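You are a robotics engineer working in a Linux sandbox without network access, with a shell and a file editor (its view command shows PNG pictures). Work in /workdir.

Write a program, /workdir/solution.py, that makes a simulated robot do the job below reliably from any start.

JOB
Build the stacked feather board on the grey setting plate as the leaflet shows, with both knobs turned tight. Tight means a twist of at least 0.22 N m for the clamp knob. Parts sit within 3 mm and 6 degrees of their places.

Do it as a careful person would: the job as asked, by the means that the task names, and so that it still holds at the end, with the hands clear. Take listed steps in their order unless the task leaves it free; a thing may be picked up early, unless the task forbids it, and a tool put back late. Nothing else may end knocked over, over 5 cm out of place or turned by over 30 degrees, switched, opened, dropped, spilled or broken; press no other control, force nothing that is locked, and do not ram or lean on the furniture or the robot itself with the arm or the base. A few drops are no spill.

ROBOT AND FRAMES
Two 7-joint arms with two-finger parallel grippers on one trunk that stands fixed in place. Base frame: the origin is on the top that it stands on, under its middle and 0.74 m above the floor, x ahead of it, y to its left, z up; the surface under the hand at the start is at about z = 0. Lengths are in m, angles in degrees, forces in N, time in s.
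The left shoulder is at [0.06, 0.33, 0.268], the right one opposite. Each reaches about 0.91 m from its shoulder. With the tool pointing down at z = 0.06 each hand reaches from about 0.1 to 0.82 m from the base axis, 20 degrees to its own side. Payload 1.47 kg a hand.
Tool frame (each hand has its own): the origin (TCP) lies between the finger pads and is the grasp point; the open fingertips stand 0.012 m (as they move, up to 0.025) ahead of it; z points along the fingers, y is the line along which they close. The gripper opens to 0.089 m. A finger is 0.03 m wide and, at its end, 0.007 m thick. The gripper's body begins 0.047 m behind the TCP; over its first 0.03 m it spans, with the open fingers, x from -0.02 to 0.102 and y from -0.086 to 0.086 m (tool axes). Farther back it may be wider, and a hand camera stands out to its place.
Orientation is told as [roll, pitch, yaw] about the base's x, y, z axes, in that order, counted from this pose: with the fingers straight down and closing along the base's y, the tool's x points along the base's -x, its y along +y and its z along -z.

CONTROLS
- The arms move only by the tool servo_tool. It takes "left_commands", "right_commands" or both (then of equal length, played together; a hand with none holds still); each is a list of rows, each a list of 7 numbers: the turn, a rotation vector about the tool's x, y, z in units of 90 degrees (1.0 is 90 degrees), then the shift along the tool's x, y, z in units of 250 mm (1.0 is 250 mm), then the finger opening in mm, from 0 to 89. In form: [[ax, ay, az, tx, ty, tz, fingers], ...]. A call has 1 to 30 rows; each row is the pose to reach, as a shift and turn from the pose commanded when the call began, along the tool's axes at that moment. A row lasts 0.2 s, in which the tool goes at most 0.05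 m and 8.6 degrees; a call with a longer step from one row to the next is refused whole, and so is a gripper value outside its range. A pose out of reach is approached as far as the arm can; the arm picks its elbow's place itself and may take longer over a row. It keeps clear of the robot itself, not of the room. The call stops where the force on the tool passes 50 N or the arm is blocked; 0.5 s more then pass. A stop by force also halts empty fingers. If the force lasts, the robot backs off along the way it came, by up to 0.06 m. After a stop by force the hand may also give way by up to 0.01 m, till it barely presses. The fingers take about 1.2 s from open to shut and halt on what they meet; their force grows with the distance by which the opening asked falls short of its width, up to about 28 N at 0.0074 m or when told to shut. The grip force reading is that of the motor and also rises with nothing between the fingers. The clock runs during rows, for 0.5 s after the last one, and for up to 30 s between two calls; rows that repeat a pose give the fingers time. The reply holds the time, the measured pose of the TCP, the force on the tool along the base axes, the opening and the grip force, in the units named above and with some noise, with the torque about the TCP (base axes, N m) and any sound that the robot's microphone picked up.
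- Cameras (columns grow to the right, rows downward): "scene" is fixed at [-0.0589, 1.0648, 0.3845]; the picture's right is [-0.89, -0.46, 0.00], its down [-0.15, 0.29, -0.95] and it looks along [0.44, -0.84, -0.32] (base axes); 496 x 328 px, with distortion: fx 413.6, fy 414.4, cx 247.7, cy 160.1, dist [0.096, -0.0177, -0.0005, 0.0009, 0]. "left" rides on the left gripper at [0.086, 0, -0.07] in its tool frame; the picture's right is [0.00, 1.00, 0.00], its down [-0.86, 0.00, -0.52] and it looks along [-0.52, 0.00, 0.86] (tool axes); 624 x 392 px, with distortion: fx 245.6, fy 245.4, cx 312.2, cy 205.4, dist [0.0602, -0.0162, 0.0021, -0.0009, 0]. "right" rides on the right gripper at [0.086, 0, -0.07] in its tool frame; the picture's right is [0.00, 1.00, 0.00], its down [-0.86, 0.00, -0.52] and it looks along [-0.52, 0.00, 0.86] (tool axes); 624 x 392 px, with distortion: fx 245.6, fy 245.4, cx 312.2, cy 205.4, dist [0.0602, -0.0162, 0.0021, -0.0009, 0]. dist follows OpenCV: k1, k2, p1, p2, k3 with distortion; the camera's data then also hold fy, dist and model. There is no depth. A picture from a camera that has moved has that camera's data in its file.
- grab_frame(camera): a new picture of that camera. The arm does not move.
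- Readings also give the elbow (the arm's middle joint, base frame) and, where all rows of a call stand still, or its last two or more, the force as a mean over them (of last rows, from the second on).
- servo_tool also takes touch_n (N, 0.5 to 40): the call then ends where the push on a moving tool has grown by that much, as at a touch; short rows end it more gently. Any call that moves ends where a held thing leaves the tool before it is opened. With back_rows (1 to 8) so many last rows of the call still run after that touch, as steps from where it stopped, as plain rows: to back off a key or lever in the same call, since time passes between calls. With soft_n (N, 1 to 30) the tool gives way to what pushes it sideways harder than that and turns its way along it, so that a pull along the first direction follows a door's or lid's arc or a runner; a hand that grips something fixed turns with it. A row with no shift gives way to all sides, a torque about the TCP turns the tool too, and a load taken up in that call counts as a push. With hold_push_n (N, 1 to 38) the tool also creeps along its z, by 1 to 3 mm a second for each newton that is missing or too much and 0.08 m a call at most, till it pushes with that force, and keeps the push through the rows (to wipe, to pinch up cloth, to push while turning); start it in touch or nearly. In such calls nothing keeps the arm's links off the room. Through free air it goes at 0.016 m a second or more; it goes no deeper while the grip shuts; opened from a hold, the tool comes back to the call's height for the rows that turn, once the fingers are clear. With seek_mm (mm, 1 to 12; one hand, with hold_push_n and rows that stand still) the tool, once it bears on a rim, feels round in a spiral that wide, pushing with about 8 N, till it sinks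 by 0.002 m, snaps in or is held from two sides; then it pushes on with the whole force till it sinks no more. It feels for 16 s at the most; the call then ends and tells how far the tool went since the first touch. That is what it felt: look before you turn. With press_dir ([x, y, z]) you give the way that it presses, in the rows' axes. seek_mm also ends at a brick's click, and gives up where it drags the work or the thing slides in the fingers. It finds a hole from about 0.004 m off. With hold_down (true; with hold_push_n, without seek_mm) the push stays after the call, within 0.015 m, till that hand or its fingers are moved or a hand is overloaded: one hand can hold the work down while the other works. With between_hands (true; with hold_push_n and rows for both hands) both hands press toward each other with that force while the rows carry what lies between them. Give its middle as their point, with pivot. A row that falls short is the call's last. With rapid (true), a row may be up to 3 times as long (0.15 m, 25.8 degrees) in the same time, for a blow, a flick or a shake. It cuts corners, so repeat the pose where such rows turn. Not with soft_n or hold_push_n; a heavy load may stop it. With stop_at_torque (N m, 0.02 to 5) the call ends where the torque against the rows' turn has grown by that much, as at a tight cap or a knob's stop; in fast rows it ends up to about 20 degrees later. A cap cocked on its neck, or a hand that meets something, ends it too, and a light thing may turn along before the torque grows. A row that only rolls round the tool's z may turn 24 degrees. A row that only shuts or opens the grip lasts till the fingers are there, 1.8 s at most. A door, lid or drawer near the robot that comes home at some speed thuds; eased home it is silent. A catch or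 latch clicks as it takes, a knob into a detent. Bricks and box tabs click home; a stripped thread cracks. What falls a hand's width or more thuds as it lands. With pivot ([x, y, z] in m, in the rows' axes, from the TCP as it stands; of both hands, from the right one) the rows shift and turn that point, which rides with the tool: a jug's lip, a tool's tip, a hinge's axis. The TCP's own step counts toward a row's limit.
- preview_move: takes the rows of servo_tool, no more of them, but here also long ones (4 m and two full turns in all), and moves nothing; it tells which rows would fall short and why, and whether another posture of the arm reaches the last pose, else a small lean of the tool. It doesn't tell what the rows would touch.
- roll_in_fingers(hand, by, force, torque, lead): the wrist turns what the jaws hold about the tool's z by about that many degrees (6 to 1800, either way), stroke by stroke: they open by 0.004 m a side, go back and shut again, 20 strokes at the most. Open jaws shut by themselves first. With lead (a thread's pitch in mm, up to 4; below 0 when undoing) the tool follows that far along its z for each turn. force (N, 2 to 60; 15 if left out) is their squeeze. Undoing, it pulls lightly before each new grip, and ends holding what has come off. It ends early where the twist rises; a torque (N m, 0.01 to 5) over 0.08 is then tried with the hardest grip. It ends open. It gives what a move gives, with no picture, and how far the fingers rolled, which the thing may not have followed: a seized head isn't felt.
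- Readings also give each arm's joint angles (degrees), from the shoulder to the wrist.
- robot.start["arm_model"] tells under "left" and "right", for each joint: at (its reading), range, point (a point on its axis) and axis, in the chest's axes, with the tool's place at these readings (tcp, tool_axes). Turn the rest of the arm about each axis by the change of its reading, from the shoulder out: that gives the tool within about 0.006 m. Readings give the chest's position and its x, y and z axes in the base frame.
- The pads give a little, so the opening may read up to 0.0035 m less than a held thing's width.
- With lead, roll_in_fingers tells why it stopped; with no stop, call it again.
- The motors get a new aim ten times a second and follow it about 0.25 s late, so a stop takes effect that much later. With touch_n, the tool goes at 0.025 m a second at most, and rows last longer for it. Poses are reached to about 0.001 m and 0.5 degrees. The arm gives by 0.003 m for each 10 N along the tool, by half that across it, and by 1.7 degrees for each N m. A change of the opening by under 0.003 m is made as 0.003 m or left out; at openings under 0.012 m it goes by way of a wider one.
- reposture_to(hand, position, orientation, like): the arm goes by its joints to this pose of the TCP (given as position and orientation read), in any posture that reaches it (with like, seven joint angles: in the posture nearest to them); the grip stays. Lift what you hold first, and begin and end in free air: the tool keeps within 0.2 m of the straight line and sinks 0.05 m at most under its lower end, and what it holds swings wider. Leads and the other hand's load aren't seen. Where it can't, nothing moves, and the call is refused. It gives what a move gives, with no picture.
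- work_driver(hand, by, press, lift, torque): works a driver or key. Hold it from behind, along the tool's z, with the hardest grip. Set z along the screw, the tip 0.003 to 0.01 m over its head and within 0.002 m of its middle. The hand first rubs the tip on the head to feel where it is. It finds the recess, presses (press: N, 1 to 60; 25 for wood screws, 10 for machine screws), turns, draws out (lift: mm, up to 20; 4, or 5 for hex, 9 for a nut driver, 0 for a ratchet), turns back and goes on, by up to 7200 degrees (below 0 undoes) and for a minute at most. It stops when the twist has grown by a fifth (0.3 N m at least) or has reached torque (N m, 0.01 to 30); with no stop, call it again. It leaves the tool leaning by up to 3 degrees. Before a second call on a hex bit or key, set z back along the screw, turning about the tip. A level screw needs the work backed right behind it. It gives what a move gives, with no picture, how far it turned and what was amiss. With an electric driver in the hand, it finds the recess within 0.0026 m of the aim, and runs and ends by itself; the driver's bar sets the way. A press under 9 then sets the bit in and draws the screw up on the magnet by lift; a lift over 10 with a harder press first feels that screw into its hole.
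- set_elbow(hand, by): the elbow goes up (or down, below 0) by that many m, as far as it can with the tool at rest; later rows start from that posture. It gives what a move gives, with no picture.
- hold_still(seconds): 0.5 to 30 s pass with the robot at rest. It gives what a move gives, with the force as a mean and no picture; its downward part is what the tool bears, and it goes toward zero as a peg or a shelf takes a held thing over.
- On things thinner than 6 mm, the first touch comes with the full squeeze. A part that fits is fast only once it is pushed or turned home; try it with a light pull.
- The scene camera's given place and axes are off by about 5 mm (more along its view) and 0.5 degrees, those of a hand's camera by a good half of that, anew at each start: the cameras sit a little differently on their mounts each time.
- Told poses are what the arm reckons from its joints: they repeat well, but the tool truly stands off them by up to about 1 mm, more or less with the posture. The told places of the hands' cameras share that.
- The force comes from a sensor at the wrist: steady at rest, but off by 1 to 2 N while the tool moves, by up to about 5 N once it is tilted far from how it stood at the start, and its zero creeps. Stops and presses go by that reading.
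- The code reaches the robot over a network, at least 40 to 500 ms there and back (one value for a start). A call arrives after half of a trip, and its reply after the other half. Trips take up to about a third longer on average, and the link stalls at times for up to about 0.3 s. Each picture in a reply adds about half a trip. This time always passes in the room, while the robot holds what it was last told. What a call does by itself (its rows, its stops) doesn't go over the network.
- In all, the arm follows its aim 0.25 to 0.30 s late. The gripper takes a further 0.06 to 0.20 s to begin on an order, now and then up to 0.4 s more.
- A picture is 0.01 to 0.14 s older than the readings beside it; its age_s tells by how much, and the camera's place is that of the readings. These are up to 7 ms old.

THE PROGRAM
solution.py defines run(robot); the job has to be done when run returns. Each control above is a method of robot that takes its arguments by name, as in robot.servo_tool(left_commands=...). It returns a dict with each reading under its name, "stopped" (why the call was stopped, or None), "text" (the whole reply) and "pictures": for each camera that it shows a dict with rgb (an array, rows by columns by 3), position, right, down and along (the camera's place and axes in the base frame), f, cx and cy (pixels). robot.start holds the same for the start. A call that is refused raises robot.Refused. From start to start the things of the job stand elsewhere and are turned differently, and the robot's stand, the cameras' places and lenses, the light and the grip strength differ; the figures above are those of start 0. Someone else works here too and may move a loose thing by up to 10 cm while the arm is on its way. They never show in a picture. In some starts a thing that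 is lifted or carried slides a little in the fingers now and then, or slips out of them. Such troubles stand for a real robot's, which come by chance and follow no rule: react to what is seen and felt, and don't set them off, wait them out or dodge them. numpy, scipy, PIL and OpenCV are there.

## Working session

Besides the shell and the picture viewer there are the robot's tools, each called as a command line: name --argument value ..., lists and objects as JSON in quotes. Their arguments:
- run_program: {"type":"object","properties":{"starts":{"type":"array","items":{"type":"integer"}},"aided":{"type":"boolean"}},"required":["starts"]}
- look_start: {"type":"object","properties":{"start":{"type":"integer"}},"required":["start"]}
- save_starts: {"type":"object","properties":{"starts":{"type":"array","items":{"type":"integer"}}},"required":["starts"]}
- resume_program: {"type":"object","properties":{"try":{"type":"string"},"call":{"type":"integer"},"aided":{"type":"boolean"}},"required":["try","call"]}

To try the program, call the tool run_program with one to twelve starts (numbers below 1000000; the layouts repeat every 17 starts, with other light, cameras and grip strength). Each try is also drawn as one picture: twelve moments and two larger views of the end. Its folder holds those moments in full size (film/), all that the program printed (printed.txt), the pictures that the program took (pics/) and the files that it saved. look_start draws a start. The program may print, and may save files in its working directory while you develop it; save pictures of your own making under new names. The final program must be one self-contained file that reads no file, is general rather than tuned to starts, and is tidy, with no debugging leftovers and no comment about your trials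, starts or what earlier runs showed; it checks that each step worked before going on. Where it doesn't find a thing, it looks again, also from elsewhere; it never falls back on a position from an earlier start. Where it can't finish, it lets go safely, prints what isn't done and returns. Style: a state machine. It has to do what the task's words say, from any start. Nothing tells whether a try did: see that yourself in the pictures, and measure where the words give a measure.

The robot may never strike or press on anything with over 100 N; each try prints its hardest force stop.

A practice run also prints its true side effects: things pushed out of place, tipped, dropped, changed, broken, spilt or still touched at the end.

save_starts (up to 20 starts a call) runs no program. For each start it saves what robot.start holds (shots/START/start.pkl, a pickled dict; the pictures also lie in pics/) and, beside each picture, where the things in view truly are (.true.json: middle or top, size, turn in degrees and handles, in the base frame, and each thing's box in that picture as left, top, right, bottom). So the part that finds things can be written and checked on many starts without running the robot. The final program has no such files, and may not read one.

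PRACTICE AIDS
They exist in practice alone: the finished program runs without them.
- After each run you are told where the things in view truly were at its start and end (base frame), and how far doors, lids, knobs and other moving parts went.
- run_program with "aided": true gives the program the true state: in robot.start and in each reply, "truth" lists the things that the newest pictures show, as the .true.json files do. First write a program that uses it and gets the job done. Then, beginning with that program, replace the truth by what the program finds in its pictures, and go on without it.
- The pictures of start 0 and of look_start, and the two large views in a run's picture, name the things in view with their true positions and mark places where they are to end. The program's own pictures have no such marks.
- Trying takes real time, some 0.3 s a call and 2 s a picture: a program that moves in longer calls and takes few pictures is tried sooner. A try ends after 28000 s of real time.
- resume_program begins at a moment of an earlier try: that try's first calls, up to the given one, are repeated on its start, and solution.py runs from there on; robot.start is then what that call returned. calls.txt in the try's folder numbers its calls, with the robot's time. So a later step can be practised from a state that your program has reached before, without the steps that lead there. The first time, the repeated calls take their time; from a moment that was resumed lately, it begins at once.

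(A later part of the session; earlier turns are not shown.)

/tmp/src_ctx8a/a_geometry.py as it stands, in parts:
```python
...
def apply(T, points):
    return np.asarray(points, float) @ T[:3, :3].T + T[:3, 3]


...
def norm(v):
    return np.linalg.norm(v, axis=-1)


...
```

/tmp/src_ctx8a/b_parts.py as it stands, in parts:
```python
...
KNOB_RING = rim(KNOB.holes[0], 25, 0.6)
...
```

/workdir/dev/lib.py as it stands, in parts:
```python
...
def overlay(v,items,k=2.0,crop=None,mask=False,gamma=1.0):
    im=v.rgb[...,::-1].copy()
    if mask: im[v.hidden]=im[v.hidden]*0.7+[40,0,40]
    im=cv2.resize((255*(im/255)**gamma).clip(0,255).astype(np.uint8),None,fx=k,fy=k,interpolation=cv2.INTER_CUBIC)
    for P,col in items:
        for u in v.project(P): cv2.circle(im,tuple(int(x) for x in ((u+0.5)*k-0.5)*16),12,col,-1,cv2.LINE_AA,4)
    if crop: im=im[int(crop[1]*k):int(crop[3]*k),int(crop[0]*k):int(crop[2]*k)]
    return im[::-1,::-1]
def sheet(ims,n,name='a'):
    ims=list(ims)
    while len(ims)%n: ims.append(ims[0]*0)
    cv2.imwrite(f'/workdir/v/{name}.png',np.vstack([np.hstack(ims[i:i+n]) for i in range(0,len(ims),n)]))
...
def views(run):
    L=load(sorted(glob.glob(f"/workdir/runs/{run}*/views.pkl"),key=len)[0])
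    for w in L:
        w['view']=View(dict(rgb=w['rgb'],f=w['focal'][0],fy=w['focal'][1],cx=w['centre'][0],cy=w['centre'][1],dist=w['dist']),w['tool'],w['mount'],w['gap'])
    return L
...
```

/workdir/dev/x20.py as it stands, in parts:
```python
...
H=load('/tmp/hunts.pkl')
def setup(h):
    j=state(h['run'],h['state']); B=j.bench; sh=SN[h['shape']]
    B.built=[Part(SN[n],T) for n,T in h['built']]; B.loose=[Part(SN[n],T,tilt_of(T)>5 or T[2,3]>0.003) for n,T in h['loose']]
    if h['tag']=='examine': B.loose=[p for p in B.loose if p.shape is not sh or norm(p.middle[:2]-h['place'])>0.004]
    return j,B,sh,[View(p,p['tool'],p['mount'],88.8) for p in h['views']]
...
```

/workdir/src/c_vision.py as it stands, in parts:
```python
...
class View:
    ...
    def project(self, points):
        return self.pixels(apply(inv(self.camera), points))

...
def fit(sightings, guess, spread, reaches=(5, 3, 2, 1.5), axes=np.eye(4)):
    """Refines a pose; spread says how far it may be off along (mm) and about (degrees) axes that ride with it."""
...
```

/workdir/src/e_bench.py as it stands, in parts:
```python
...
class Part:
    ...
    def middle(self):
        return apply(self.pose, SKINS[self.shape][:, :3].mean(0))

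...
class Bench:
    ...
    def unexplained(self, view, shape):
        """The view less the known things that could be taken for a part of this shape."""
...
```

```bash
cd /workdir; sed -n 331,760p src/g_job.py
```

```text
    def seek_plate(self):
        left, right = self.arms
        for arm, y, yaw in ((left, 0.17, 0), (left, 0.5, 0), (left, 0.3, 90), (right, -0.2, -20), (left, 0.62, 90)):
            view = self.look_from(arm, 0.3, y, 0.26, yaw)
            self.plate = find_plate([view]) if view else None
            if self.plate is not None:
                self.views.append((arm, view))
                return self.survey
        raise Fault("the setting plate is not in sight")

    def survey(self):
        """Each arm that reaches the plate looks over its side of the bench and checks its camera on the plate."""
        x, y = self.plate[:2, 3]
        crew = [arm for arm in self.arms if norm(arm.chain.base - (x, y)) < 0.7]
        stations = [(y + dy, np.copysign(90, dy)) for dy in (0.3, 0.13, 0.01, -0.1, -0.27, -0.44)]
        for arm in crew:
            views = [self.look_from(arm, 0.34, station, 0.26, yaw) for station, yaw in stations
                     if arm is min(crew, key=lambda other: abs(other.chain.base[1] - station))]
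            self.views += [(arm, view) for view in views if view]
            views = [self.look_from(arm, x + dx, y + dy, z, yaw) for dx, dy, z, yaw in (
                (0, -0.05, 0.2, -90), (0.03, 0, 0.15, 180), (0, 0.04, 0.17, 90), (0.03, -0.02, 0.2, 20),
                (0.02, -0.16, 0.18, 90))]
            views = [view for view in views if view] + [view for owner, view in self.views
                                                        if owner is arm and apart(view.camera, self.plate) < 0.3]
            mount, plate, match = calibrate(views, self.plate)
            pickle.dump([dict(rgb=v.rgb.astype(np.uint8), f=v.focal[0], fy=v.focal[1], cx=v.centre[0], cy=v.centre[1], dist=v.dist, tool=v.tool, mount=v.mount.copy()) for v in views], open(f"cal_{arm.hand}.pkl", "wb"))  #dbg
            print("calibrated", arm.hand, len(views), mount[:3, 3] / MM, plate[:2, 3] / MM, "%.2f %.2f" % (yaw_of(plate), match))  #dbg
            if match > 0.7:
                arm.mount[:], self.plate = mount, plate
                self.crew.append(arm)
        pickle.dump([dict(rgb=v.rgb.astype(np.uint8), f=v.focal[0], fy=v.focal[1], cx=v.centre[0], cy=v.centre[1], dist=v.dist, tool=v.tool, mount=v.mount.copy()) for _, v in self.views], open("survey.pkl", "wb"))  #dbg
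        if not self.crew:
            raise Fault("the setting plate cannot be measured")
        feet = [TRUNK] + [box for arm in self.arms for box in arm.chain.column()]
        self.bench = Bench([view for _, view in self.views], self.plate, feet)
        print(dict(collections.Counter(part.shape.name for part in self.bench.loose)))  #dbg
        return self.choose

    def search(self):
        """Has the whole bench looked over for the next step's part."""
        self.tries["search", self.step] += 1
        if self.tries["search", self.step] > 2:
            print(f"No {self.step.shape.name} is to be found.")
            return self.give_up
        self.hints += [(self.step.shape, np.array([x, self.plate[1, 3] + dy]))
                       for dy in (-0.66, 0.44, -0.44, 0.22, -0.22, 0) for x in (0.22, 0.45)]
        return self.choose

    def hunt(self):
        """Looks round a place where a missing part may have got to, upright or not."""
        shape, place = self.hints.pop()
        views = self.look_round(place, 0.2, 0)
        for view in views:
            self.bench.update(view, place, 0.18)
            debug_save(self, view, "hunt", shape=shape.name, place=place)  #dbg
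        T = self.bench.find_fallen(views, shape, place, 0.18, self.seat(self.step))
        if T is None:
            return self.choose
        self.hints.append((shape, place))
        self.sighted = Part(shape, T, fallen=True)
        return self.examine

    def examine(self):
        """Sees from close by how a fallen part lies; it may after all be in its seat."""
        part, step = self.sighted, self.step
        middle = part.middle
        self.bench.loose.append(part)
        views = self.look_round(middle[:2], middle[2] + 0.12, 0.07)
        self.bench.loose.remove(part)
        T = self.bench.find_fallen(views, part.shape, middle[:2], 0.06, self.seat(step))
        part.pose = part.pose if T is None else T
        [debug_save(self, view, "examine", shape=part.shape.name, held=part.pose) for view in views]  #dbg
        print("   lies", apply(part.pose, SKINS[part.shape][:, :3]).mean(0) / MM, -part.pose[2, :3], [(t["centre"], t["tilt"]) for t in self.robot.truth or [] if norm(np.array(t["centre"]) - middle) < 0.03])  #dbg
        self.bench.loose.append(part)
        if step.shape is part.shape is not KNOB and self.in_seat(step, part.pose):
            self.build_in(step, part)
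            part.pose = self.seat(step)
        return self.choose

    # ---- states: fetching a part

    def choose(self):
        """Picks the part, the arm and the hold for the next step, or for a part that has to be shifted first."""
        step, self.plan = self.step, None
        self.hints = [(shape, place) for shape, place in self.hints if self.bench.lacks(shape)]
        self.tries["choice"] += 1
        if step is None:
            return self.finish
        if self.tries["choice"] > MOST_CHOICES:
            return self.give_up
        if self.hints:
            return self.hunt
        if step in self.slack:
            return self.regain_knob
        self.plan = self.clearing_plan()
        if self.plan:
            return self.approach
        if self.askew():
            return self.square_up
        parts = [part for part in self.bench.loose if part.shape is step.shape]
        if not parts:
            return self.search
        placings = {arm: self.placings(arm, step) for arm in self.crew}
        fitters = [(arm, hold) for arm in self.crew for hold, _, _ in placings[arm]]
        for strained in (False, True) if fitters else ():
            self.plan = self.plan or self.fitting_plan(step, parts, placings, strained)
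            for part in [part for part in parts if not part.fallen]:
                self.plan = self.plan or self.shifting_plan(part, SHIFTING_HOLDS[part.shape], strained, fitters)
        self.plan = self.plan or self.freeing_plan(parts)
        if not self.plan:
            for part in parts if fitters else ():
                self.lose(part, part.pose)
            self.setbacks = [(arm, T, weight / 2) for arm, T, weight in self.setbacks]
            self.faults += 6
            raise Fault(f"no {step.shape.name} can be brought to its seat")
        return self.approach

    def approach(self):
        """Looks at the part from above; it or its neighbours may have been moved since they were last seen."""
        arm, part, hold, pick, place = self.plan[:5]
        print("  ", self.plan.step and self.plan.step[1:], "fallen" * part.fallen, part.shape.name, (part.pose[:2, 3] / MM).round(), arm.hand, pick.joints.round(), "gap", round(pick.gap / MM), "lean", round(tilt_of(pick.goal)), round(tilt_of(place.goal)), "strained" * int(pick.strained), "place strained" * int(place.strained))  #dbg
        view = self.look_at(part.pose[:2, 3], arm) if tilt_of(pick.goal) > 30 and not part.fallen else None
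        self.travel(arm, pick.joints, pick.hover)
        if not arm.can_reach(place.hover):
            self.setbacks.append((arm, place.goal, 3))
            self.plan = None
            raise Fault(f"the {arm.hand} arm could not bring the {part.shape.name} to its place")
        arm.set_fingers(hold.opening)
        view = view or arm.look()
        debug_save(self, view, "approach", held=part.pose, shape=part.shape.name)  #dbg
        shown = self.bench.update(view, part.pose[:2, 3])
        if part in self.bench.loose and not (part.fallen or part in shown):
            arm.glide(raised(pick.goal, 0.07))
            shown = self.bench.update(arm.look(), part.pose[:2, 3])
        if part not in (self.bench.loose if part.fallen else shown):
            self.lose(part, part.pose)
            raise Fault(f"the {part.shape.name} is not where it was")
        pick = self.planner(arm, part).reach(part.pose @ hold.frame, hold.opening, 0.001)
        if not pick:
            raise Fault(f"there is no room to take the {part.shape.name} this way")
        self.plan = self.plan._replace(pick=pick)
        return self.take

    def take(self):
        """Goes down, makes sure from close by that the part is still there, grips and lifts it."""
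        arm, part, hold, pick = self.plan[:4]
        if not arm.can_glide(pick.goal):
            raise OutOfReach(f"the {part.shape.name} is out of reach this way")
        self.tries["taking", part] += 1
        arm.glide(pick.hover)
        arm.glide(raised(pick.goal, 0.03))
        if not part.fallen:
            view = arm.look()
            close = self.bench.refit(view, part, (2, 2, 0, 0, 0, 2 if part.shape.period else 0))
            d = inv(part.pose) @ close.pose; print("   close", d[:2, 3] / MM, "%.1f" % yaw_of(d), "%.2f %.2f" % close[1:])  #dbg
            debug_save(self, view, "close", held=close.pose, shape=part.shape.name)  #dbg
            if close.seen > 0.3 and (close.match < 0.35 or apart(close.pose, part.pose) > 0.003):
                raise Fault(f"the {part.shape.name} has been moved")
        if arm.feel(pick.goal, 4):
            raise Fault(f"the fingers met something beside the {part.shape.name}")
        arm.set_fingers(0)
        print("   gap %.1f" % arm.gap, (arm.pose[:3, 3] - pick.goal[:3, 3]) / MM)  #dbg
        self.check_grip()
        self.tries["taking", part] = 0
        self.in_hand = inv(raised(pick.goal, arm.pose[2, 3] - pick.goal[2, 3])) @ part.pose
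        arm.rise(pick.hover[2, 3])
        return self.carry

    def carry(self):
        arm, place = self.plan.arm, self.plan.place
        self.check_grip()
        self.travel(arm, place.joints, place.hover)
        self.check_grip()
        self.attempt = 0
        return self.line_up if self.plan.step else self.set_down

    def set_down(self):
        """Puts the held part on the table and sees whether it stands there."""
        arm, part, hold, _, place, target, _ = self.plan
        arm.glide(raised(place.goal, 0.03))
        arm.feel(place.goal, 3)
        print("   set down", (arm.pose[:3, 3] - place.goal[:3, 3]) / MM, bool(arm.stopped), "gap %.1f" % arm.gap)  #dbg
        debug_look(self, arm, "landing") if part.fallen else 0  #dbg
        arm.set_fingers(hold.opening)
        part.pose, self.in_hand = target, None
        arm.rise(place.hover[2, 3])
        if not upright(part.shape, target):
            self.lose(part, target)
            return self.choose
        part.pose, part.fallen = flat(*target[:2, 3], 0, yaw_of(target)), False
        view = self.look_at(target[:2, 3], arm) or arm.look()
        debug_save(self, view, "down", held=part.pose, shape=part.shape.name)  #dbg
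        if part not in self.bench.update(view, target[:2, 3]):
            self.lose(part, target)
            if self.bench.lacks(part.shape):
                raise Fault(f"the {part.shape.name} does not stand where it was put")
        return self.choose

    # ---- states: fitting a part

    def line_up(self):
        """Holds the part over its seat and measures both in one picture."""
        arm, part, _, _, _, target, step = self.plan
        if self.attempt == len(FITTINGS[part.shape].offsets):
            raise Fault(f"the {part.shape.name} does not go in")
        over = raised(target, self.mouth(step) + 0.012) @ inv(self.in_hand)
        if self.attempt:
            arm.glide(over)
        elif arm.feel(over, 4):
            raise Fault(f"the {part.shape.name} met something above its seat")
        self.check_grip()
        view = arm.look()
        part.pose = view.tool @ self.in_hand
        base = self.placed[Step(BODY, step.tier, 0)] if step.shape is FEATHER else self.bench.plate
        found = self.bench.refit(view, base, (2, 2, 1.5, 0, 0, 1) if step.shape is FEATHER else (1, 1, 1, 0, 0, 0.2))
        d = inv(base.pose) @ found.pose; print("   base", d[:3, 3] / MM, "%.1f" % yaw_of(d), "%.2f %.2f" % found[1:], end="")  #dbg
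        guess, seen = raised(part.pose, found.pose[2, 3] - base.pose[2, 3]), self.bench.masked(view, part)
        held = fit([(seen, edges) for edges in silhouette(view, part.shape, guess)], guess,
                   (3, 1, 0, 0, 0, 0), (12, 8, 5, 3, 2.5), inv(self.in_hand))
        shift = self.in_hand[:3, :3] @ (inv(guess) @ held.pose)[:3, 3]
        print("   held", shift[:2] / MM, "%.2f %.2f" % held[1:])  #dbg
        debug_save(self, view, "lineup", held=held.pose, base=found.pose)  #dbg
        if (held.match < 0.35 or not -0.003 < shift[0] < 0.0019) and self.tries["grip", step] < 3:
            self.tries["grip", step] += 1
            raise Fault(f"the {part.shape.name} has slid in the fingers")
        self.sighted = found.pose @ inv(base.pose) @ target @ inv(guess) @ part.pose
        self.in_hand = self.in_hand @ inv(guess) @ held.pose
        return self.enter

    def enter(self):
        """Tries the part's leading end in the mouth of its seat, with a light touch; the bar goes in end first."""
        arm, part, hold, _, _, _, step = self.plan
        fitting = FITTINGS[part.shape]
        side = np.sign(hold.frame[0, 3]) * (part.shape is BAR)
        lead = np.array([0.095 * side, 0.0065 * (part.shape is FEATHER), 0])
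        dip = pose(lead * 0.98, (0, 2 * side, 0)) @ inv(pose(lead)) if side else np.eye(4)
        mouth = self.sighted @ flat(*np.array(fitting.offsets[self.attempt]) * MM, self.mouth(step))
        goal, point = mouth @ dip @ inv(self.in_hand), apply(self.in_hand, lead)
        before = arm.force
        touched = (arm.settle(raised(goal, 0.0018), point, 0.25 * MM)
                   or arm.feel(raised(arm.aim, -0.006), fitting.force, 0.0013)
                   or arm.force[2] - before[2] > 0.3 * fitting.force)
        print("   enter", fitting.offsets[self.attempt], arm.miss(goal, point) / MM, arm.force - before, touched)  #dbg
        if part.shape is BAR and not touched:
            arm.glide(arm.aim @ self.in_hand @ flat(side * 0.0023, 0) @ inv(self.in_hand), 0.001)
            touched = arm.feel(mouth @ flat(side * 0.0003, 0, -0.0022) @ inv(self.in_hand), 5, 0.001)
            print("   level", touched, arm.force - before)  #dbg
        if part.shape is SPACER and touched:
            arm.servo([arm.aim] * 2, hold_push_n=6, seek_mm=4)
            print(arm.text[-300:])  #dbg
            touched = arm.pose[2, 3] > goal[2, 3] - 0.003
        self.attempt += 1
        return self.line_up if touched else self.start_thread if part.shape is KNOB else self.lower

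    def lower(self):
        """Lowers the part to its seat and lets go; one that binds on the way is drawn out for another try."""
        arm, part, hold, _, place, _, step = self.plan
        fitting = FITTINGS[part.shape]
        goal = raised(self.sighted, fitting.let_go) @ inv(self.in_hand)
        touched = arm.feel(raised(arm.aim, goal[2, 3] - arm.pose[2, 3]), fitting.force + 2)
        print("   lowered", (arm.pose[:3, 3] - goal[:3, 3]) / MM, arm.force, bool(arm.stopped)) if arm.stopped else 0  #dbg
        self.check_grip()
        if touched and arm.pose[2, 3] > goal[2, 3] + 0.0015:
            arm.rise(goal[2, 3] + self.mouth(step) + 0.005)
            return self.line_up
        arm.set_fingers(hold.width + 6)
        self.in_hand = None
        self.build_in(step, part)
        arm.glide(raised(arm.aim, 0.02), 0.01)
        arm.rise(place.hover[2, 3])
        return self.check

    def square_up(self):
        """Shuts the jaws on the back rail of the top body, which draws it to the middle of its slots."""
        step = Step(BODY, self.step.tier, 0)
        self.tries["squaring", step] += 1
        self.go_down_on(step, self.seat(step), [hold for hold in FITTING_HOLDS[BODY] if hold.frame[1, 3] > 0], 0)
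        arm, _, hold, reach = self.plan[:4]
        arm.settle(reach.goal, np.zeros(3), 0.3 * MM)
        arm.set_fingers(0)
        print("   squared", arm.hand, arm.gap, arm.force)  #dbg
        arm.set_fingers(hold.width + 8)
        arm.rise(reach.hover[2, 3])
        return self.check

    def check(self):
        """Sees whether the part lies in its seat, and where the body under it has got to."""
        arm, part, _, _, _, _, step = self.plan
        view = arm.look()
        plate = self.bench.refit(view, self.bench.plate, (1.5, 1.5, 1.5, 0, 0, 0.4))
        view.tool = self.plate @ inv(plate.pose) @ view.tool
        for other in dict.fromkeys([Step(BODY, step.tier, 0), step] if step.shape is not BAR else [step]):
            if other == step:
                part.pose = self.seat(step)
            found = self.bench.refit(view, self.placed[other], (2, 2, 0, 0, 0, 2 if other.shape.period > 90 else 0))
            d = inv(self.seat(other)) @ found.pose; print("   check", other.shape.name, d[:2, 3] / MM, "%.1f" % yaw_of(d), "%.2f %.2f" % found[1:], end="")  #dbg
            self.placed[other].pose = found.pose
        print()  #dbg
        debug_save(self, view, "check", held=part.pose, shape=part.shape.name)  #dbg
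        if found.seen > 0.25 and not (found.match > 0.4 and self.in_seat(step, found.pose)):
            if part.shape is KNOB:
                self.slack.add(step)
            elif self.tries["squaring", step] == 0:
                self.lose(part, part.pose)
            raise Fault(f"the {part.shape.name} is not in its seat")
        return self.choose

    # ---- states: turning a knob

    def start_thread(self):
        """Sets the knob on the thread and turns it on a little."""
        arm, part, hold, _, _, _, step = self.plan
        if not arm.feel(raised(arm.aim, -0.008), 3, 0.002):
            raise Fault("the knob does not meet its thread")
        print("   knob z %.1f" % ((arm.pose @ self.in_hand)[2, 3] / MM), arm.joints)  #dbg
        arm.twist((arm.pose @ self.in_hand)[:2, 3], STROKE / 2, 8, PITCH)
        self.check_grip()
        part.pose, self.in_hand = arm.pose @ self.in_hand, None
        self.build_in(step, part)
        self.slack.add(step)
        arm.set_fingers(hold.opening)
        return self.find_axis

    def regain_knob(self):
        self.go_down_on(self.step, self.placed[self.step].pose, FITTING_HOLDS[KNOB], 0)
        return self.find_axis

    def find_axis(self):
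        """Sees the knob's brass ring from two sides and centres the open hand on it."""
        arm, part = self.plan[:2]
        views = [arm.look()]
        arm.roll(-STROKE / 2)
        views.append(arm.look())
        found = fit([(view, KNOB_RING) for view in views], part.pose, (2, 2, 2, 0, 0, 0), (9, 7, 5, 3, 2))
        print("   axis", (found.pose[:3, 3] - part.pose[:3, 3]) / MM, found.pose[:3, 3] / MM, "%.2f" % found.match)  #dbg
        debug_save(self, views[0], "axis", held=found.pose)  #dbg
        if found.match < 0.3:
            raise Fault("the knob is not seen on its stud")
        part.pose = found.pose
        arm.settle(pose(found.pose[:3, 3] - apply(arm.aim, inv(self.plan.hold.frame)[:3, 3])) @ arm.aim,
                   np.zeros(3), 0.25 * MM)
        self.attempt = 0
        return self.screw

    def screw(self):
        """One stroke on the knob, which ends early where the twist grows."""
        arm, part, hold = self.plan[:3]
        self.attempt += 1
        if self.attempt > 16:
            raise Fault("the knob does not get tight")
        idle, start = arm.moment[2], arm.aim
        arm.set_fingers(0)
        self.check_grip()
        force = arm.force  #dbg
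        arm.twist(arm.aim[:2, 3], STROKE, 8, PITCH, stop_at_torque=0.12)
        print("   stroke", arm.force - force, "%.2f" % arm.moment[2], round(arm.joints[6]), bool(arm.stopped)) if arm.stopped or self.attempt == 2 else 0  #dbg
        for _ in range(10 if arm.stopped else 0):
            arm.twist(arm.aim[:2, 3], 4, 1.5, 0)
            print("   %.2f" % (arm.moment[2] - idle), end="")  #dbg
            if arm.moment[2] - idle > TIGHT:
                self.slack.remove(self.plan.step)
                break
        part.pose = arm.aim @ inv(hold.frame)
        arm.set_fingers(hold.opening)
        if self.plan.step in self.slack:
            arm.roll(-36 * round((yaw_of(start) - yaw_of(arm.aim) + 18) % 360 / 36 - 0.5))
            return self.screw
        print("  z %.1f" % (part.pose[2, 3] / MM))  #dbg
        arm.rise(self.plan.place.hover[2, 3])
        return self.check

    # ---- states: when something has gone wrong, and the end

    def recover(self):
        """Brings the hand up and looks. A part that it still holds is put back where it came from;
        one that could not be taken twice is examined, as it may not be standing upright."""
        if not self.plan:
            return self.choose
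        arm, part, hold, pick = self.plan[:4]
        debug_look(self, arm, "recover")  #dbg
        if self.in_hand is not None and not self.holding():
            self.lose(part, arm.pose)
            self.in_hand = None
        elif self.in_hand is None and part.fallen:
            self.lose(part, part.pose)
        if self.in_hand is None and arm.opening < hold.width:
            arm.set_fingers(min(max(arm.gap + 10, hold.opening), 89))
        arm.rise(HOVER)
        if self.in_hand is None:
            self.bench.update(arm.look(), arm.pose[:2, 3], 0.16)
            self.plan = None
            if self.tries["taking", part] > 1 and part in self.bench.loose:
                self.bench.loose.remove(part)
                self.sighted = Part(part.shape, part.pose, fallen=True)
                return self.examine
            return self.choose
        self.plan = self.plan._replace(place=pick, target=pick.goal @ inv(hold.frame), step=None)
        return self.carry

    def give_up(self):
        """Sets down what is still held, draws the hand clear and says what is left to do."""
        with contextlib.suppress(Fault, self.robot.Refused):
            if self.plan:
                arm = self.plan.arm
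                if self.in_hand is not None and self.holding():
                    arm.feel(raised(arm.aim, -(arm.pose @ self.in_hand)[2, 3]), 3)
                arm.set_fingers(min(arm.gap + 12, 89))
                arm.rise(HOVER)
        print("Not done:", ", ".join(step.shape.name for step in STEPS if step not in self.placed or step in self.slack))

    def finish(self):
        for arm in self.crew:
            if arm not in self.parked:
                self.park(arm)
        print("The feather board is built.")


def run(robot):
    job = Job(robot)
    job.run(job.seek_plate)
```

```bash
cd /workdir/dev; cat x20.py hunts.py e3.py debug.py lib.py mc2.py; cat ../fl ../lg
```

```text
from lib import *
import lib,io
from multiprocessing import Pool
H=load('/tmp/hunts.pkl')
def setup(h):
    j=state(h['run'],h['state']); B=j.bench; sh=SN[h['shape']]
    B.built=[Part(SN[n],T) for n,T in h['built']]; B.loose=[Part(SN[n],T,tilt_of(T)>5 or T[2,3]>0.003) for n,T in h['loose']]
    if h['tag']=='examine': B.loose=[p for p in B.loose if p.shape is not sh or norm(p.middle[:2]-h['place'])>0.004]
    return j,B,sh,[View(p,p['tool'],p['mount'],88.8) for p in h['views']]
def one(i):
    h=H[i]; j,B,sh,V=setup(h); t=time.time(); o=io.StringIO(); lib.VERBOSE='-v' in sys.argv
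    with contextlib.redirect_stdout(o): T=B.find_fallen(V,sh,h['place'],0.18 if h['tag']=='hunt' else 0.06,j.seat(STEPS[h['step']]))
    tr=[x for x in h['truth'] if norm(x[0][:2]-h['place'])<(0.2 if h['tag']=='hunt' else 0.07)]
    if not B.lacks(sh): return None
    m=None if T is None else Part(sh,T).middle
    e=min([norm(m-x[0]) for x in h['truth']],default=9) if T is not None else None
    kind='none' if T is None and not tr else 'MISS' if T is None else 'ok' if e<0.0065 else 'OFF' if e<0.03 else 'FALSE'
    return kind,h['shape'],f"{i} {h['run'][4:]} c{h['call']} {h['tag']} {h['shape']} {kind} {'' if m is None else (m*1000).round()} {'' if T is None else round(np.degrees(np.arccos(T[2,2])))} true {[((x[0]*1000).round().tolist(),x[1]) for x in tr]} {o.getvalue().strip()} t{time.time()-t:.0f}"
if __name__=='__main__':
    sel=[int(a) for a in sys.argv[1:] if a.isdigit()] or [i for i,h in enumerate(H) if h['shape'].split()[-1] in sys.argv or 'all' in sys.argv]
    with Pool(2) as p: R=[r for r in p.map(one,sel,1) if r]
    for k,s,l in R:
        if k not in('none','ok') or '-a' in sys.argv and k=='ok' or '-v' in sys.argv: print(l)
    print(collections.Counter(r[:2] for r in R))
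# collects the hunt / examine views of runs, with the true place of the missing part
from lib import *
import re
out=[]
NAME={'feather':'feather','spacer':'spacer','knob':'clamp knob','body':'feather board body','mitre bar':'mitre bar'}
for d in sorted(glob.glob('/workdir/runs/03[3-9]_*')+glob.glob('/workdir/runs/04*')):
    run=d.split('/')[-1]
    try: L=views(run)
    except Exception: continue
    calls=sorted(int(re.search(r'state_(\d+)',f)[1]) for f in glob.glob(d+'/state_*')); G=collections.defaultdict(list)
    for w in L:
        if w['tag'] in('hunt','examine'): G[w['call'],w['tag']].append(w)
    n=collections.Counter()
    for (c,tag),W in G.items():
        w=W[-1]; n[w['shape'],w['step'],tag]+=1
        if len(W)<2 or n[w['shape'],w['step'],tag]>(4 if tag=='hunt' else 2): continue
        known=[apply(T,SKINS[SN[nm]][:,:3]).mean(0) for nm,T in W[0]['built']+W[0]['loose'] if nm==w['shape']]
        tr=[t for x in L if x['call']==c for t in x['truth'] or [] if t['name']==NAME[w['shape']] and all(norm(np.array(t['centre'][:2])-k[:2])>0.012 or abs(t['centre'][2]-k[2])>0.012+0.04*(w['shape']=='mitre bar') for k in known)]
        out.append(dict(run=run,call=c,tag=tag,state=max(x for x in calls if x<=c),shape=w['shape'],step=w['step'],built=w['built'],loose=w['loose'],
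            place=w['place'] if tag=='hunt' else apply(w['held'],SKINS[SN[w['shape']]][:,:3]).mean(0)[:2],truth=list({tuple(t['centre']):(np.array(t['centre']),t['tilt']) for t in tr}.values()),
            views=[dict(rgb=x['rgb'],f=x['focal'][0],fy=x['focal'][1],cx=x['centre'][0],cy=x['centre'][1],dist=x['dist'],tool=x['tool'],mount=x['mount']) for x in W]))
pickle.dump(out,open('/tmp/hunts.pkl','wb')); print(collections.Counter((o['shape'],o['tag']) for o in out))

# practice only: lets go of some parts on their way, to exercise the recovery
_carry = Job.carry; DROPPED = set(); RNG = []
def carry(self):
    arm, part, hold, pick, place, _, step = self.plan
    if not RNG: RNG.append(np.random.default_rng(int(abs(self.plate[0, 3] * 1e7)) % 100003))
    rng = RNG[0]
    if step and step not in DROPPED:
        DROPPED.add(step)
        if rng.random() < {FEATHER: 0.25, SPACER: 0.35, KNOB: 0.45, BODY: 0.15, BAR: 0.15}[part.shape]:
            f = rng.uniform(0, 1); j = pick.joints + f * (place.joints - pick.joints)
            self.travel(arm, j, arm.chain.forward(j)[0])
            arm.opening = float(hold.width + 8)
            with contextlib.suppress(Fault): arm.servo([arm.aim] * 2)
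            print("DROP", part.shape.name, step[1:], "%.2f" % f, arm.pose[:3, 3] - self.plate[:3, 3])
            raise Fault("test drop")
    return _carry(self)
Job.carry = carry


import pickle, os, sys, traceback
np.set_printoptions(precision=2, suppress=True, linewidth=200)
CALLS = [0]; SAVED = []; STOP_AT = globals().get('STOP_AT')
SHAPES = {s.name: s for s in (PLATE, BAR, BODY, FEATHER, SPACER, KNOB)}
Shape.__reduce__ = lambda s: (shape_named, (s.name,))
def shape_named(n): return SHAPES[n]
class Counting:
    def __init__(s, r): s.r = r; s.start = r.start; s.Refused = r.Refused; s.last = r.start; s.truth = None
    def __getattr__(s, n):
        f = getattr(s.r, n)
        def g(**k):
            out = f(**k)
            CALLS[0] += 1
            if 't' in out: s.last = out
            if out.get('truth'): s.truth = out['truth']
            return out
        return g
class P(pickle.Pickler):
    def persistent_id(s, o):
        if isinstance(o, Counting): return 'robot'
        if isinstance(o, Shape): return 'shape:' + o.name
        if isinstance(o, type) and globals().get(o.__name__) is o and o.__module__ == Job.__module__: return 'class:' + o.__name__
def debug_state(job, state):
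    n = state.__name__
    if n in ('choose', 'line_up', 'start_thread') or n.startswith('recover'):
        if n != 'line_up': print(f'[{n} call {CALLS[0]} t {job.robot.last["t"]:.0f}]')
        v = job.views; job.views = []
        with open(f'state_{CALLS[0]}.pkl', 'wb') as f: P(f).dump((job, n, CALLS[0]))
        job.views = v
    if CALLS[0] > globals().get('CAP', 1500): raise SystemExit
    if STOP_AT and n == 'choose' and len(job.placed) >= STOP_AT: raise SystemExit
def debug_save(job, view, tag, **more):
    SAVED.append(dict(tag=tag, call=CALLS[0], step=STEPS.index(job.step) if job.step else -1, rgb=view.rgb.astype(np.uint8), focal=view.focal, centre=view.centre, dist=view.dist, tool=view.tool, mount=view.mount.copy(), gap=job.plan.arm.gap if job.plan else 89,
        in_hand=job.in_hand, target=job.plan.target if job.plan else None, built=[(p.shape.name, p.pose) for p in job.bench.built], loose=[(p.shape.name, p.pose) for p in job.bench.loose], plate=job.plate, truth=job.robot.truth, **more))
def debug_look(job, arm, tag, **more):
    debug_save(job, arm.look(), tag, shape=job.plan.part.shape.name, **more)
def run(robot):
    robot = Counting(robot)
    sys.stdout = open('log.txt', 'w', buffering=1)
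    try:
        if globals().get('RESUME'):
            class U(pickle.Unpickler):
                def persistent_load(s, k): return robot if k == 'robot' else SHAPES[k[6:]] if k.startswith('shape:') else globals()[k[6:]]
            import io, base64, zlib
            job, n, CALLS[0] = U(io.BytesIO(zlib.decompress(base64.b64decode(RESUME)))).load()
            job.run(getattr(job, globals().get('RESUME_STATE') or n))
        else:
            job = Job(robot); job.run(job.seek_plate)
    except SystemExit: pass
    except Exception: traceback.print_exc(file=sys.stdout)
    pickle.dump(SAVED, open('views.pkl', 'wb'))
    sys.stdout = sys.__stdout__
import glob,pickle,json,time,sys
exec(''.join(open(f).read() for f in sorted(glob.glob('/workdir/src/[a-z]_*.py'))))
np.set_printoptions(precision=3,suppress=True,linewidth=170)
def load(f): return pickle.load(open(f,'rb'))
_a=np.radians(31.1); CAM=np.eye(4); CAM[:3,:3]=np.array([[0,1,0],[-np.cos(_a),0,-np.sin(_a)],[-np.sin(_a),0,np.cos(_a)]]).T; CAM[:3,3]=[0.086,0,-0.07]
def mkview(p,g=88.8): return View(p,camera_frame(p)@inv(CAM),CAM,g)
OFF={'feather':(-0.008,-0.0115),'feather board body':(0,-0.007),'clamp knob':(0.002,0),'spacer':(0,0),'mitre bar':(0,0)}
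SH={'feather':FEATHER,'feather board body':BODY,'clamp knob':KNOB,'spacer':SPACER,'mitre bar':BAR}
def true_pose(t): return flat(t['centre'][0],t['centre'][1],t['foot_top_z'][0],t['yaw'])@flat(-OFF[t['name']][0],-OFF[t['name']][1])
def overlay(v,items,k=2.0,crop=None,mask=False,gamma=1.0):
    im=v.rgb[...,::-1].copy()
    if mask: im[v.hidden]=im[v.hidden]*0.7+[40,0,40]
    im=cv2.resize((255*(im/255)**gamma).clip(0,255).astype(np.uint8),None,fx=k,fy=k,interpolation=cv2.INTER_CUBIC)
    for P,col in items:
        for u in v.project(P): cv2.circle(im,tuple(int(x) for x in ((u+0.5)*k-0.5)*16),12,col,-1,cv2.LINE_AA,4)
    if crop: im=im[int(crop[1]*k):int(crop[3]*k),int(crop[0]*k):int(crop[2]*k)]
    return im[::-1,::-1]
def sheet(ims,n,name='a'):
    ims=list(ims)
    while len(ims)%n: ims.append(ims[0]*0)
    cv2.imwrite(f'/workdir/v/{name}.png',np.vstack([np.hstack(ims[i:i+n]) for i in range(0,len(ims),n)]))
class Fake:
    def __init__(s,start): s.start=start
def survey(s):
    d=load(sorted(glob.glob(f'/workdir/runs/00[789]_start{s}/survey.pkl'))[-1])
    arms={h:Arm(Fake(d['start']),h) for h in ('left','right')}
    truth={}
    for w in d['views']:
        arms[w['hand']].pose=w['pose']; w['view']=arms[w['hand']].view_of(w['pic'])
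    for t in sum([w['truth'] or [] for w in d['views']],list(d['start'].get('truth',[]))):
        truth[(t['name'],tuple(np.round(t['centre'],3)))]=t
    return d,arms,list(truth.values())
SN={s.name:s for s in (PLATE,BAR,BODY,FEATHER,SPACER,KNOB)}
def views(run):
    L=load(sorted(glob.glob(f"/workdir/runs/{run}*/views.pkl"),key=len)[0])
    for w in L:
        w['view']=View(dict(rgb=w['rgb'],f=w['focal'][0],fy=w['focal'][1],cx=w['centre'][0],cy=w['centre'][1],dist=w['dist']),w['tool'],w['mount'],w['gap'])
    return L
def show(w,k=1.25,crop=None,gamma=0.8,mask=False):
    sh=SN[w['shape']] if 'shape' in w else STEPS[w['step']].shape; it=[]
    if 'held' in w: it.append((apply(w['held'],sh.edges[:,:3]),(0,0,255)))
    elif w['in_hand'] is not None: it.append((apply(w['tool']@w['in_hand'],sh.edges[:,:3]),(0,255,255)))
    if 'base' in w: it.append((apply(w['base'],(BODY if sh is FEATHER else PLATE).edges[:,:3]),(255,0,0)))
    im=np.ascontiguousarray(overlay(w['view'],it,k,crop,mask,gamma)); cv2.putText(im,f"{w['tag']} s{w['step']} c{w['call']}",(5,15),0,0.5,(255,255,255)); return im
def state(run,call):
    class U(pickle.Unpickler):
        def persistent_load(s,k): return None if k=='robot' else SN[k[6:]] if k.startswith('shape:') else globals()[k[6:]]
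    j=U(open(sorted(glob.glob(f"/workdir/runs/{run}*/state_{call}.pkl"),key=len)[0],'rb')).load()[0]
    j.bench.feet=[TRUNK]+[b for a in j.arms for b in a.chain.column()]; j.handy=getattr(j,'handy',set()); return j
def pic(run,pat,mount=None,gap=88):
    out=[]
    for f in sorted(glob.glob(f'/workdir/runs/{run}*/pics/{pat}.png')):
        p=json.load(open(f[:-4]+'.json')); p['rgb']=cv2.imread(f)[...,::-1]; out.append((f,mkview(p,gap)))
    return out
def benchmap(b,extra=(),k=700):
    im=np.full((int(0.85*k),int(1.7*k),3),255,np.uint8)
    px=lambda P: np.stack([(0.9-P[...,1])*k,(0.85-P[...,0])*k],-1).round().astype(np.int32)
    u=px(b.cells[b.bare]); ok=(u[:,0]>=0)&(u[:,0]<im.shape[1])&(u[:,1]>=0)&(u[:,1]<im.shape[0]); 
    for q in u[ok]: cv2.circle(im,tuple(map(int,q)),2,(190,220,235),-1)
    for boxes,col in ((b.fixtures,(0,0,255)),([x for p in b.loose for x in p.boxes()],(0,120,0)),([x for p in b.built for x in p.boxes()],(200,0,0))):
        for box in boxes: cv2.polylines(im,[cv2.convexHull(px(corners_of(box)))],True,col,1)
    for P in extra: cv2.circle(im,tuple(map(int,px(np.array(P)))),5,(255,0,255),2)
    return im
Part.fallen=False
# coverage of the holds for fallen parts near the board, at all stages
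from mc import *
def drop(T,shape,solids):
    P=apply(T,SKINS[shape][:,:3]); P[:,2]-=P[:,2].min(); z0=apply(T,SKINS[shape][:,:3])[:,2].min()
    for z in np.arange(0.125,-0.0005,-0.001):
        g=solids.gaps(np.column_stack([P+UP*z,0*P[:,0]]))
        if g.min()<0.0005: 
            touch=P[g<0.002][:,:2]; c=P[:,:2].mean(0)
            if len(touch)<3 or cv2.pointPolygonTest(cv2.convexHull((touch*1000).astype(np.float32)),tuple(map(float,c*1000)),True)<-1: return None
            break
    return raised(T,z-z0)
def one(s):
    j=job(s); B=j.bench; parts=list(B.loose); rng=np.random.default_rng(s); out=[]
    while len(out)<N:
        i=rng.integers(2,len(STEPS)); sh=STEPS[i].shape
        if sh is BODY: continue
        B.built=[Part(st.shape,j.seat(st)) for st in STEPS[:i]]; rest=[]
        for st in STEPS[i+1:]: rest.append([p for p in parts if p.shape is st.shape and p not in rest][0])
        B.loose=rest; r=rng.integers(len(RESTS[sh]))
        T=flat(*(j.plate[:2,3]+rng.normal(size=2)*(0.09,0.13)),0,rng.uniform(0,360))@swing(RESTS[sh][r],-UP)
        if T[0,3]<0.05: continue
        T=drop(T,sh,Solids(B.boxes()+[x for a in j.arms for x in a.chain.column()]+[TRUNK]))
        if T is None or T[2,3]>0.12: continue
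        q=Part(sh,T,True); B.loose=rest+[q]; t=time.time()
        plan=j.righting_plan(q,False) or j.righting_plan(q,True)
        out.append((s,sh.name,i,r,T,bool(plan),apply(T,SKINS[sh][:,:3])[:,2].min(),time.time()-t))
    return out
N=14
if __name__=='__main__':
    for run,c in (('033_start2',55),('033_start13',435)):
        try: j=state(run,c)
        except IndexError: print(run,'no state'); continue
        if run.endswith('t2'): j.bench.loose.append([p for p in state(run,42).bench.loose if p.shape is BAR][0])
        else: j.bench.loose.append(Part(FEATHER,[w for w in views(run) if w['tag']=='examine'][-1]['held'],True))
        q=[p for p in j.bench.loose if p.fallen][0]; p=j.righting_plan(q,False) or j.righting_plan(q,True); print(run,p and (p.hold.width,p.hold.opening,tilt_of(p.pick.goal),p.pick.gap,p.target[2,:3]))
    with Pool(2) as p: R=sum(p.map(one,range(17)),[])
    pickle.dump(R,open('/tmp/mc2.pkl','wb'))
    for n in ('feather','spacer','knob'):
        for k in (0,1):
            r=[x for x in R if x[1]==n and (x[6]>0.005)==k]; print(n,'on something'*k,len(r),'none',sum(not x[5] for x in r),'by rest',collections.Counter(int(x[3]) for x in r if not x[5]).most_common(),'t %.1f'%max([x[7] for x in r]+[0]))
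#!/bin/bash
# fault summary of a run
for d in $(ls -d /workdir/runs/$1 2>/dev/null || ls -d /workdir/runs/$1*); do echo "== ${d##*/}"; grep -E "^[a-z_]+: |Not done|built|Error|^No " $d/log.txt | sed 's/(stopped[^:]*: /(/; s/; the commanded.*//' | cut -c1-${W:-130} | awk '{if(!($0 in n))o[++k]=$0; n[$0]++} END{for(i=1;i<=k;i++)print "  " n[o[i]] "x " o[i]}'; done
#!/bin/bash
# lg RUN [grep -v patterns]
for d in $(ls -d /workdir/runs/$1 2>/dev/null || ls -d /workdir/runs/$1*); do echo "== $d"; grep -v -e "^   see " -e "^   plate" ${2:+-E -e "$2"} $d/log.txt | sed 's/  */ /g; s/\[ /[/g' | cut -c1-${W:-140}; done
```

```bash
cd /workdir/dev; time OMP_NUM_THREADS=1 python x20.py feather body bar 2>&1 | tail -60
```

```text
12 start21 c602 examine feather MISS   true [([320.0, -12.0, 17.0], 90)] fallen [] t0
44 start1 c197 examine feather MISS   true [([437.0, 116.0, 8.0], 180)] fallen [] t0
53 start1 c721 examine feather MISS   true [([342.0, 109.0, 8.0], 180)] fallen [] t0
65 start10 c530 examine feather MISS   true [([270.0, 312.0, 8.0], 180)] fallen [] t0
75 start10 c814 examine feather MISS   true [([255.0, 744.0, 8.0], 90)] fallen [] t0
121 start16 c170 hunt feather OFF [169. 163.   6.] 90 true [([156.0, 169.0, 6.0], 90)] fallen [0.53] t1
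129 start16 c702 hunt feather MISS   true [([359.0, 314.0, 36.0], 87)] fallen [] t0
130 start16 c821 hunt feather MISS   true [([359.0, 314.0, 36.0], 87)] fallen [] t0
131 start16 c829 hunt feather MISS   true [([359.0, 314.0, 36.0], 87)] fallen [0.06] t1
132 start16 c835 hunt feather MISS   true [([359.0, 314.0, 36.0], 87)] fallen [] t0
133 start16 c843 hunt feather MISS   true [([359.0, 314.0, 36.0], 87)] fallen [0.09] t1
148 start5 c133 examine feather MISS   true [([419.0, 442.0, 8.0], 180)] fallen [] t0
155 start5 c395 hunt feather OFF [258. 189.   6.] 90 true [([242.0, 189.0, 6.0], 90)] fallen [0.52] t2
Counter({('ok', 'feather'): 73, ('MISS', 'feather'): 11, ('none', 'feather'): 4, ('OFF', 'feather'): 2, ('ok', 'body'): 2})
real	1m10.867s
user	2m13.159s
sys	0m5.644s
```

```bash
cd /workdir/dev; cat > x21.py <<'E'
from x20 import *
ims=[]
for i in map(int,sys.argv[1:]):
    h=H[i]; j,B,sh,V=setup(h); print(i,h['run'],h['call'],h['place'],h['truth'],[(p.shape.name,p.middle.round(3),p.fallen) for p in B.loose if norm(p.middle[:2]-h['place'])<0.05])
    for v in (V+V)[:3]:
        u=B.unexplained(v,sh); ims.append(overlay(u,[(np.array([[*h['place'],0.008]]),(0,0,255))],0.7,mask=True))
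sheet(ims,3)
E
python x21.py 44 65 148 121
```

```text
44 034_start1 197 [0.439 0.116] [(array([0.437, 0.116, 0.008]), 180)] [('feather', array([0.48 , 0.139, 0.008]), np.False_), ('spacer', array([0.415, 0.08 , 0.014]), np.False_)]
65 034_start10 530 [0.268 0.31 ] [(array([0.27 , 0.312, 0.008]), 180)] []
148 034_start5 133 [0.421 0.44 ] [(array([0.419, 0.442, 0.008]), 180)] []
121 034_start16 170 [0.304 0.175] [(array([0.156, 0.169, 0.006]), 90)] []
```

View /workdir/v/a.png

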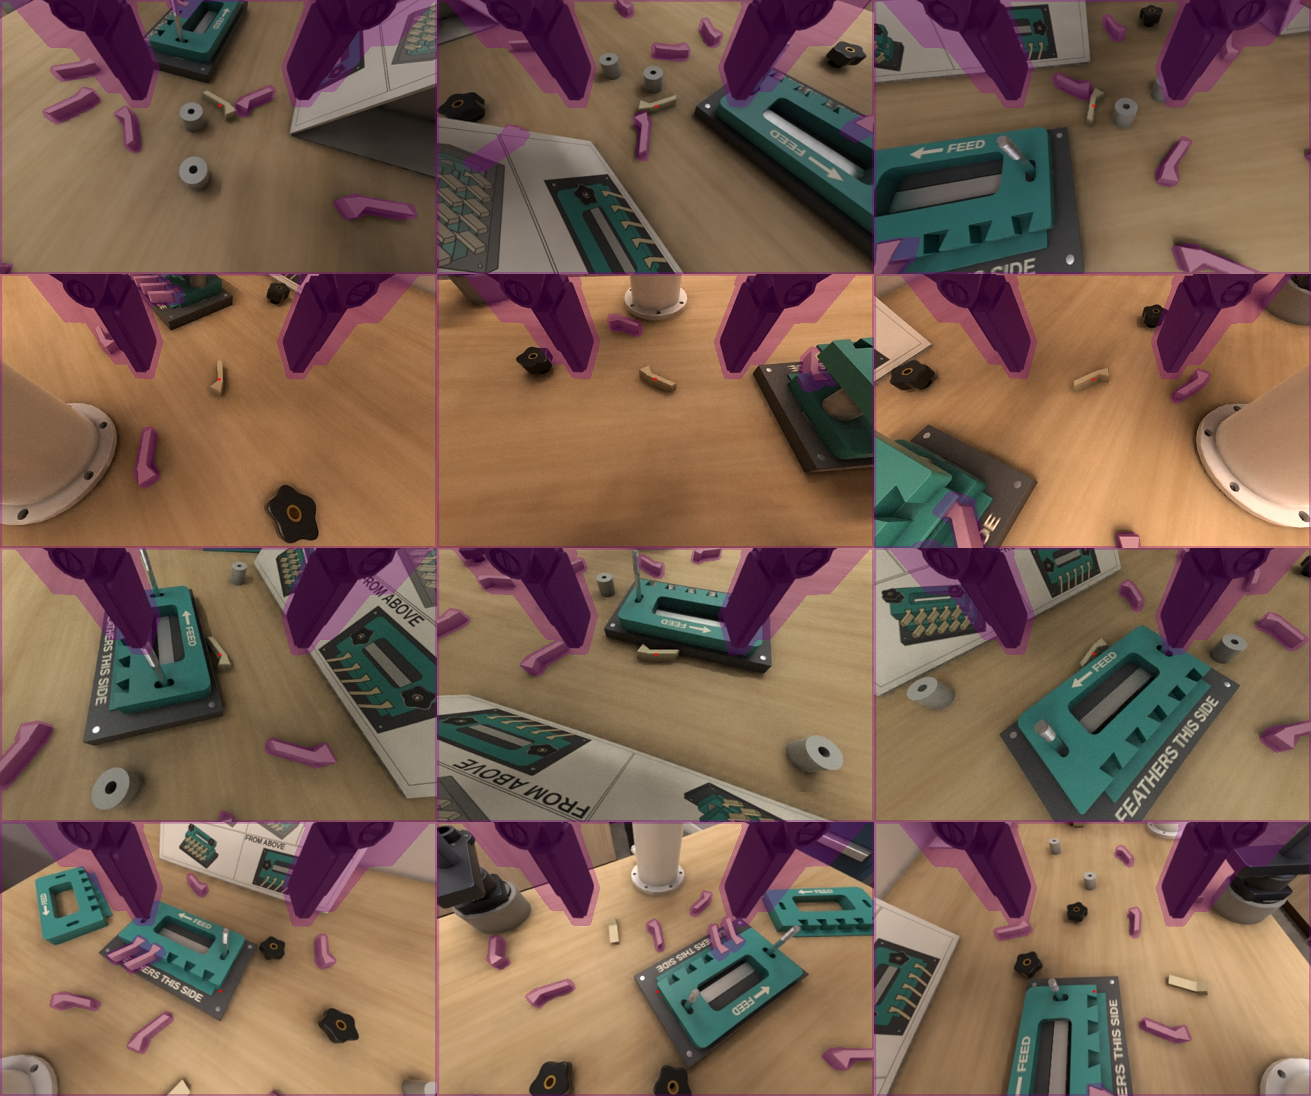

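```bash
cd /workdir; grep -h "check knob" runs/03[34]_*/log.txt | sed 's/.*check knob/knob/' | awk '{print $(NF-1), $NF}' | sort -k2 | tr '\n' ';'; echo; grep -l "knob is not in its seat" runs/03[34]_*/log.txt; cd dev; cat > x22.py <<'E'
from lib import *
ims=[]
for run in sys.argv[1:]:
    for w in views(run):
        if w['tag']=='check' and w['shape']=='knob':
            v=w['view']; c=v.project(apply(w['held'],(0,0,0.025))); c=c.astype(int)
            ims.append(overlay(v,[(apply(w['held'],KNOB_RING[::4,:3]),(0,0,255))],3,(c[0]-40,c[1]-40,c[0]+40,c[1]+40)))
            print(run,w['call'],w['held'][:3,3],[ '%.2f'%fit([(v,KNOB_RING)],w['held'],s).match for s in ((2,2,0,0,0,0),(2,2,2,0,0,0))])
sheet(ims[:12],6)
E
python x22.py $(cd ..; grep -l "knob is not in its seat" runs/03[34]_*/log.txt | cut -d/ -f2)
```

```text
1.00 0.31;1.00 0.40;1.00 0.40;1.00 0.42;1.00 0.43;1.00 0.48;1.00 0.48;1.00 0.51;1.00 0.52;1.00 0.55;1.00 0.58;1.00 0.62;1.00 0.63;1.00 0.63;1.00 0.65;1.00 0.66;1.00 0.72;1.00 0.77;1.00 0.80;1.00 0.88;1.00 0.92;1.00 0.98;1.00 1.00;1.00 1.00;
runs/034_start1/log.txt
runs/034_start10/log.txt
034_start1 960 [0.35  0.348 0.084] ['0.85', '0.49']
034_start1 982 [0.35  0.348 0.084] ['0.95', '0.86']
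034_start10 1096 [0.35  0.648 0.084] ['0.62', '0.68']
034_start10 1115 [0.351 0.648 0.084] ['0.98', '0.83']
034_start10 1215 [0.349 0.493 0.084] ['0.38', '0.77']
034_start10 1235 [0.35  0.492 0.084] ['0.94', '1.00']
```

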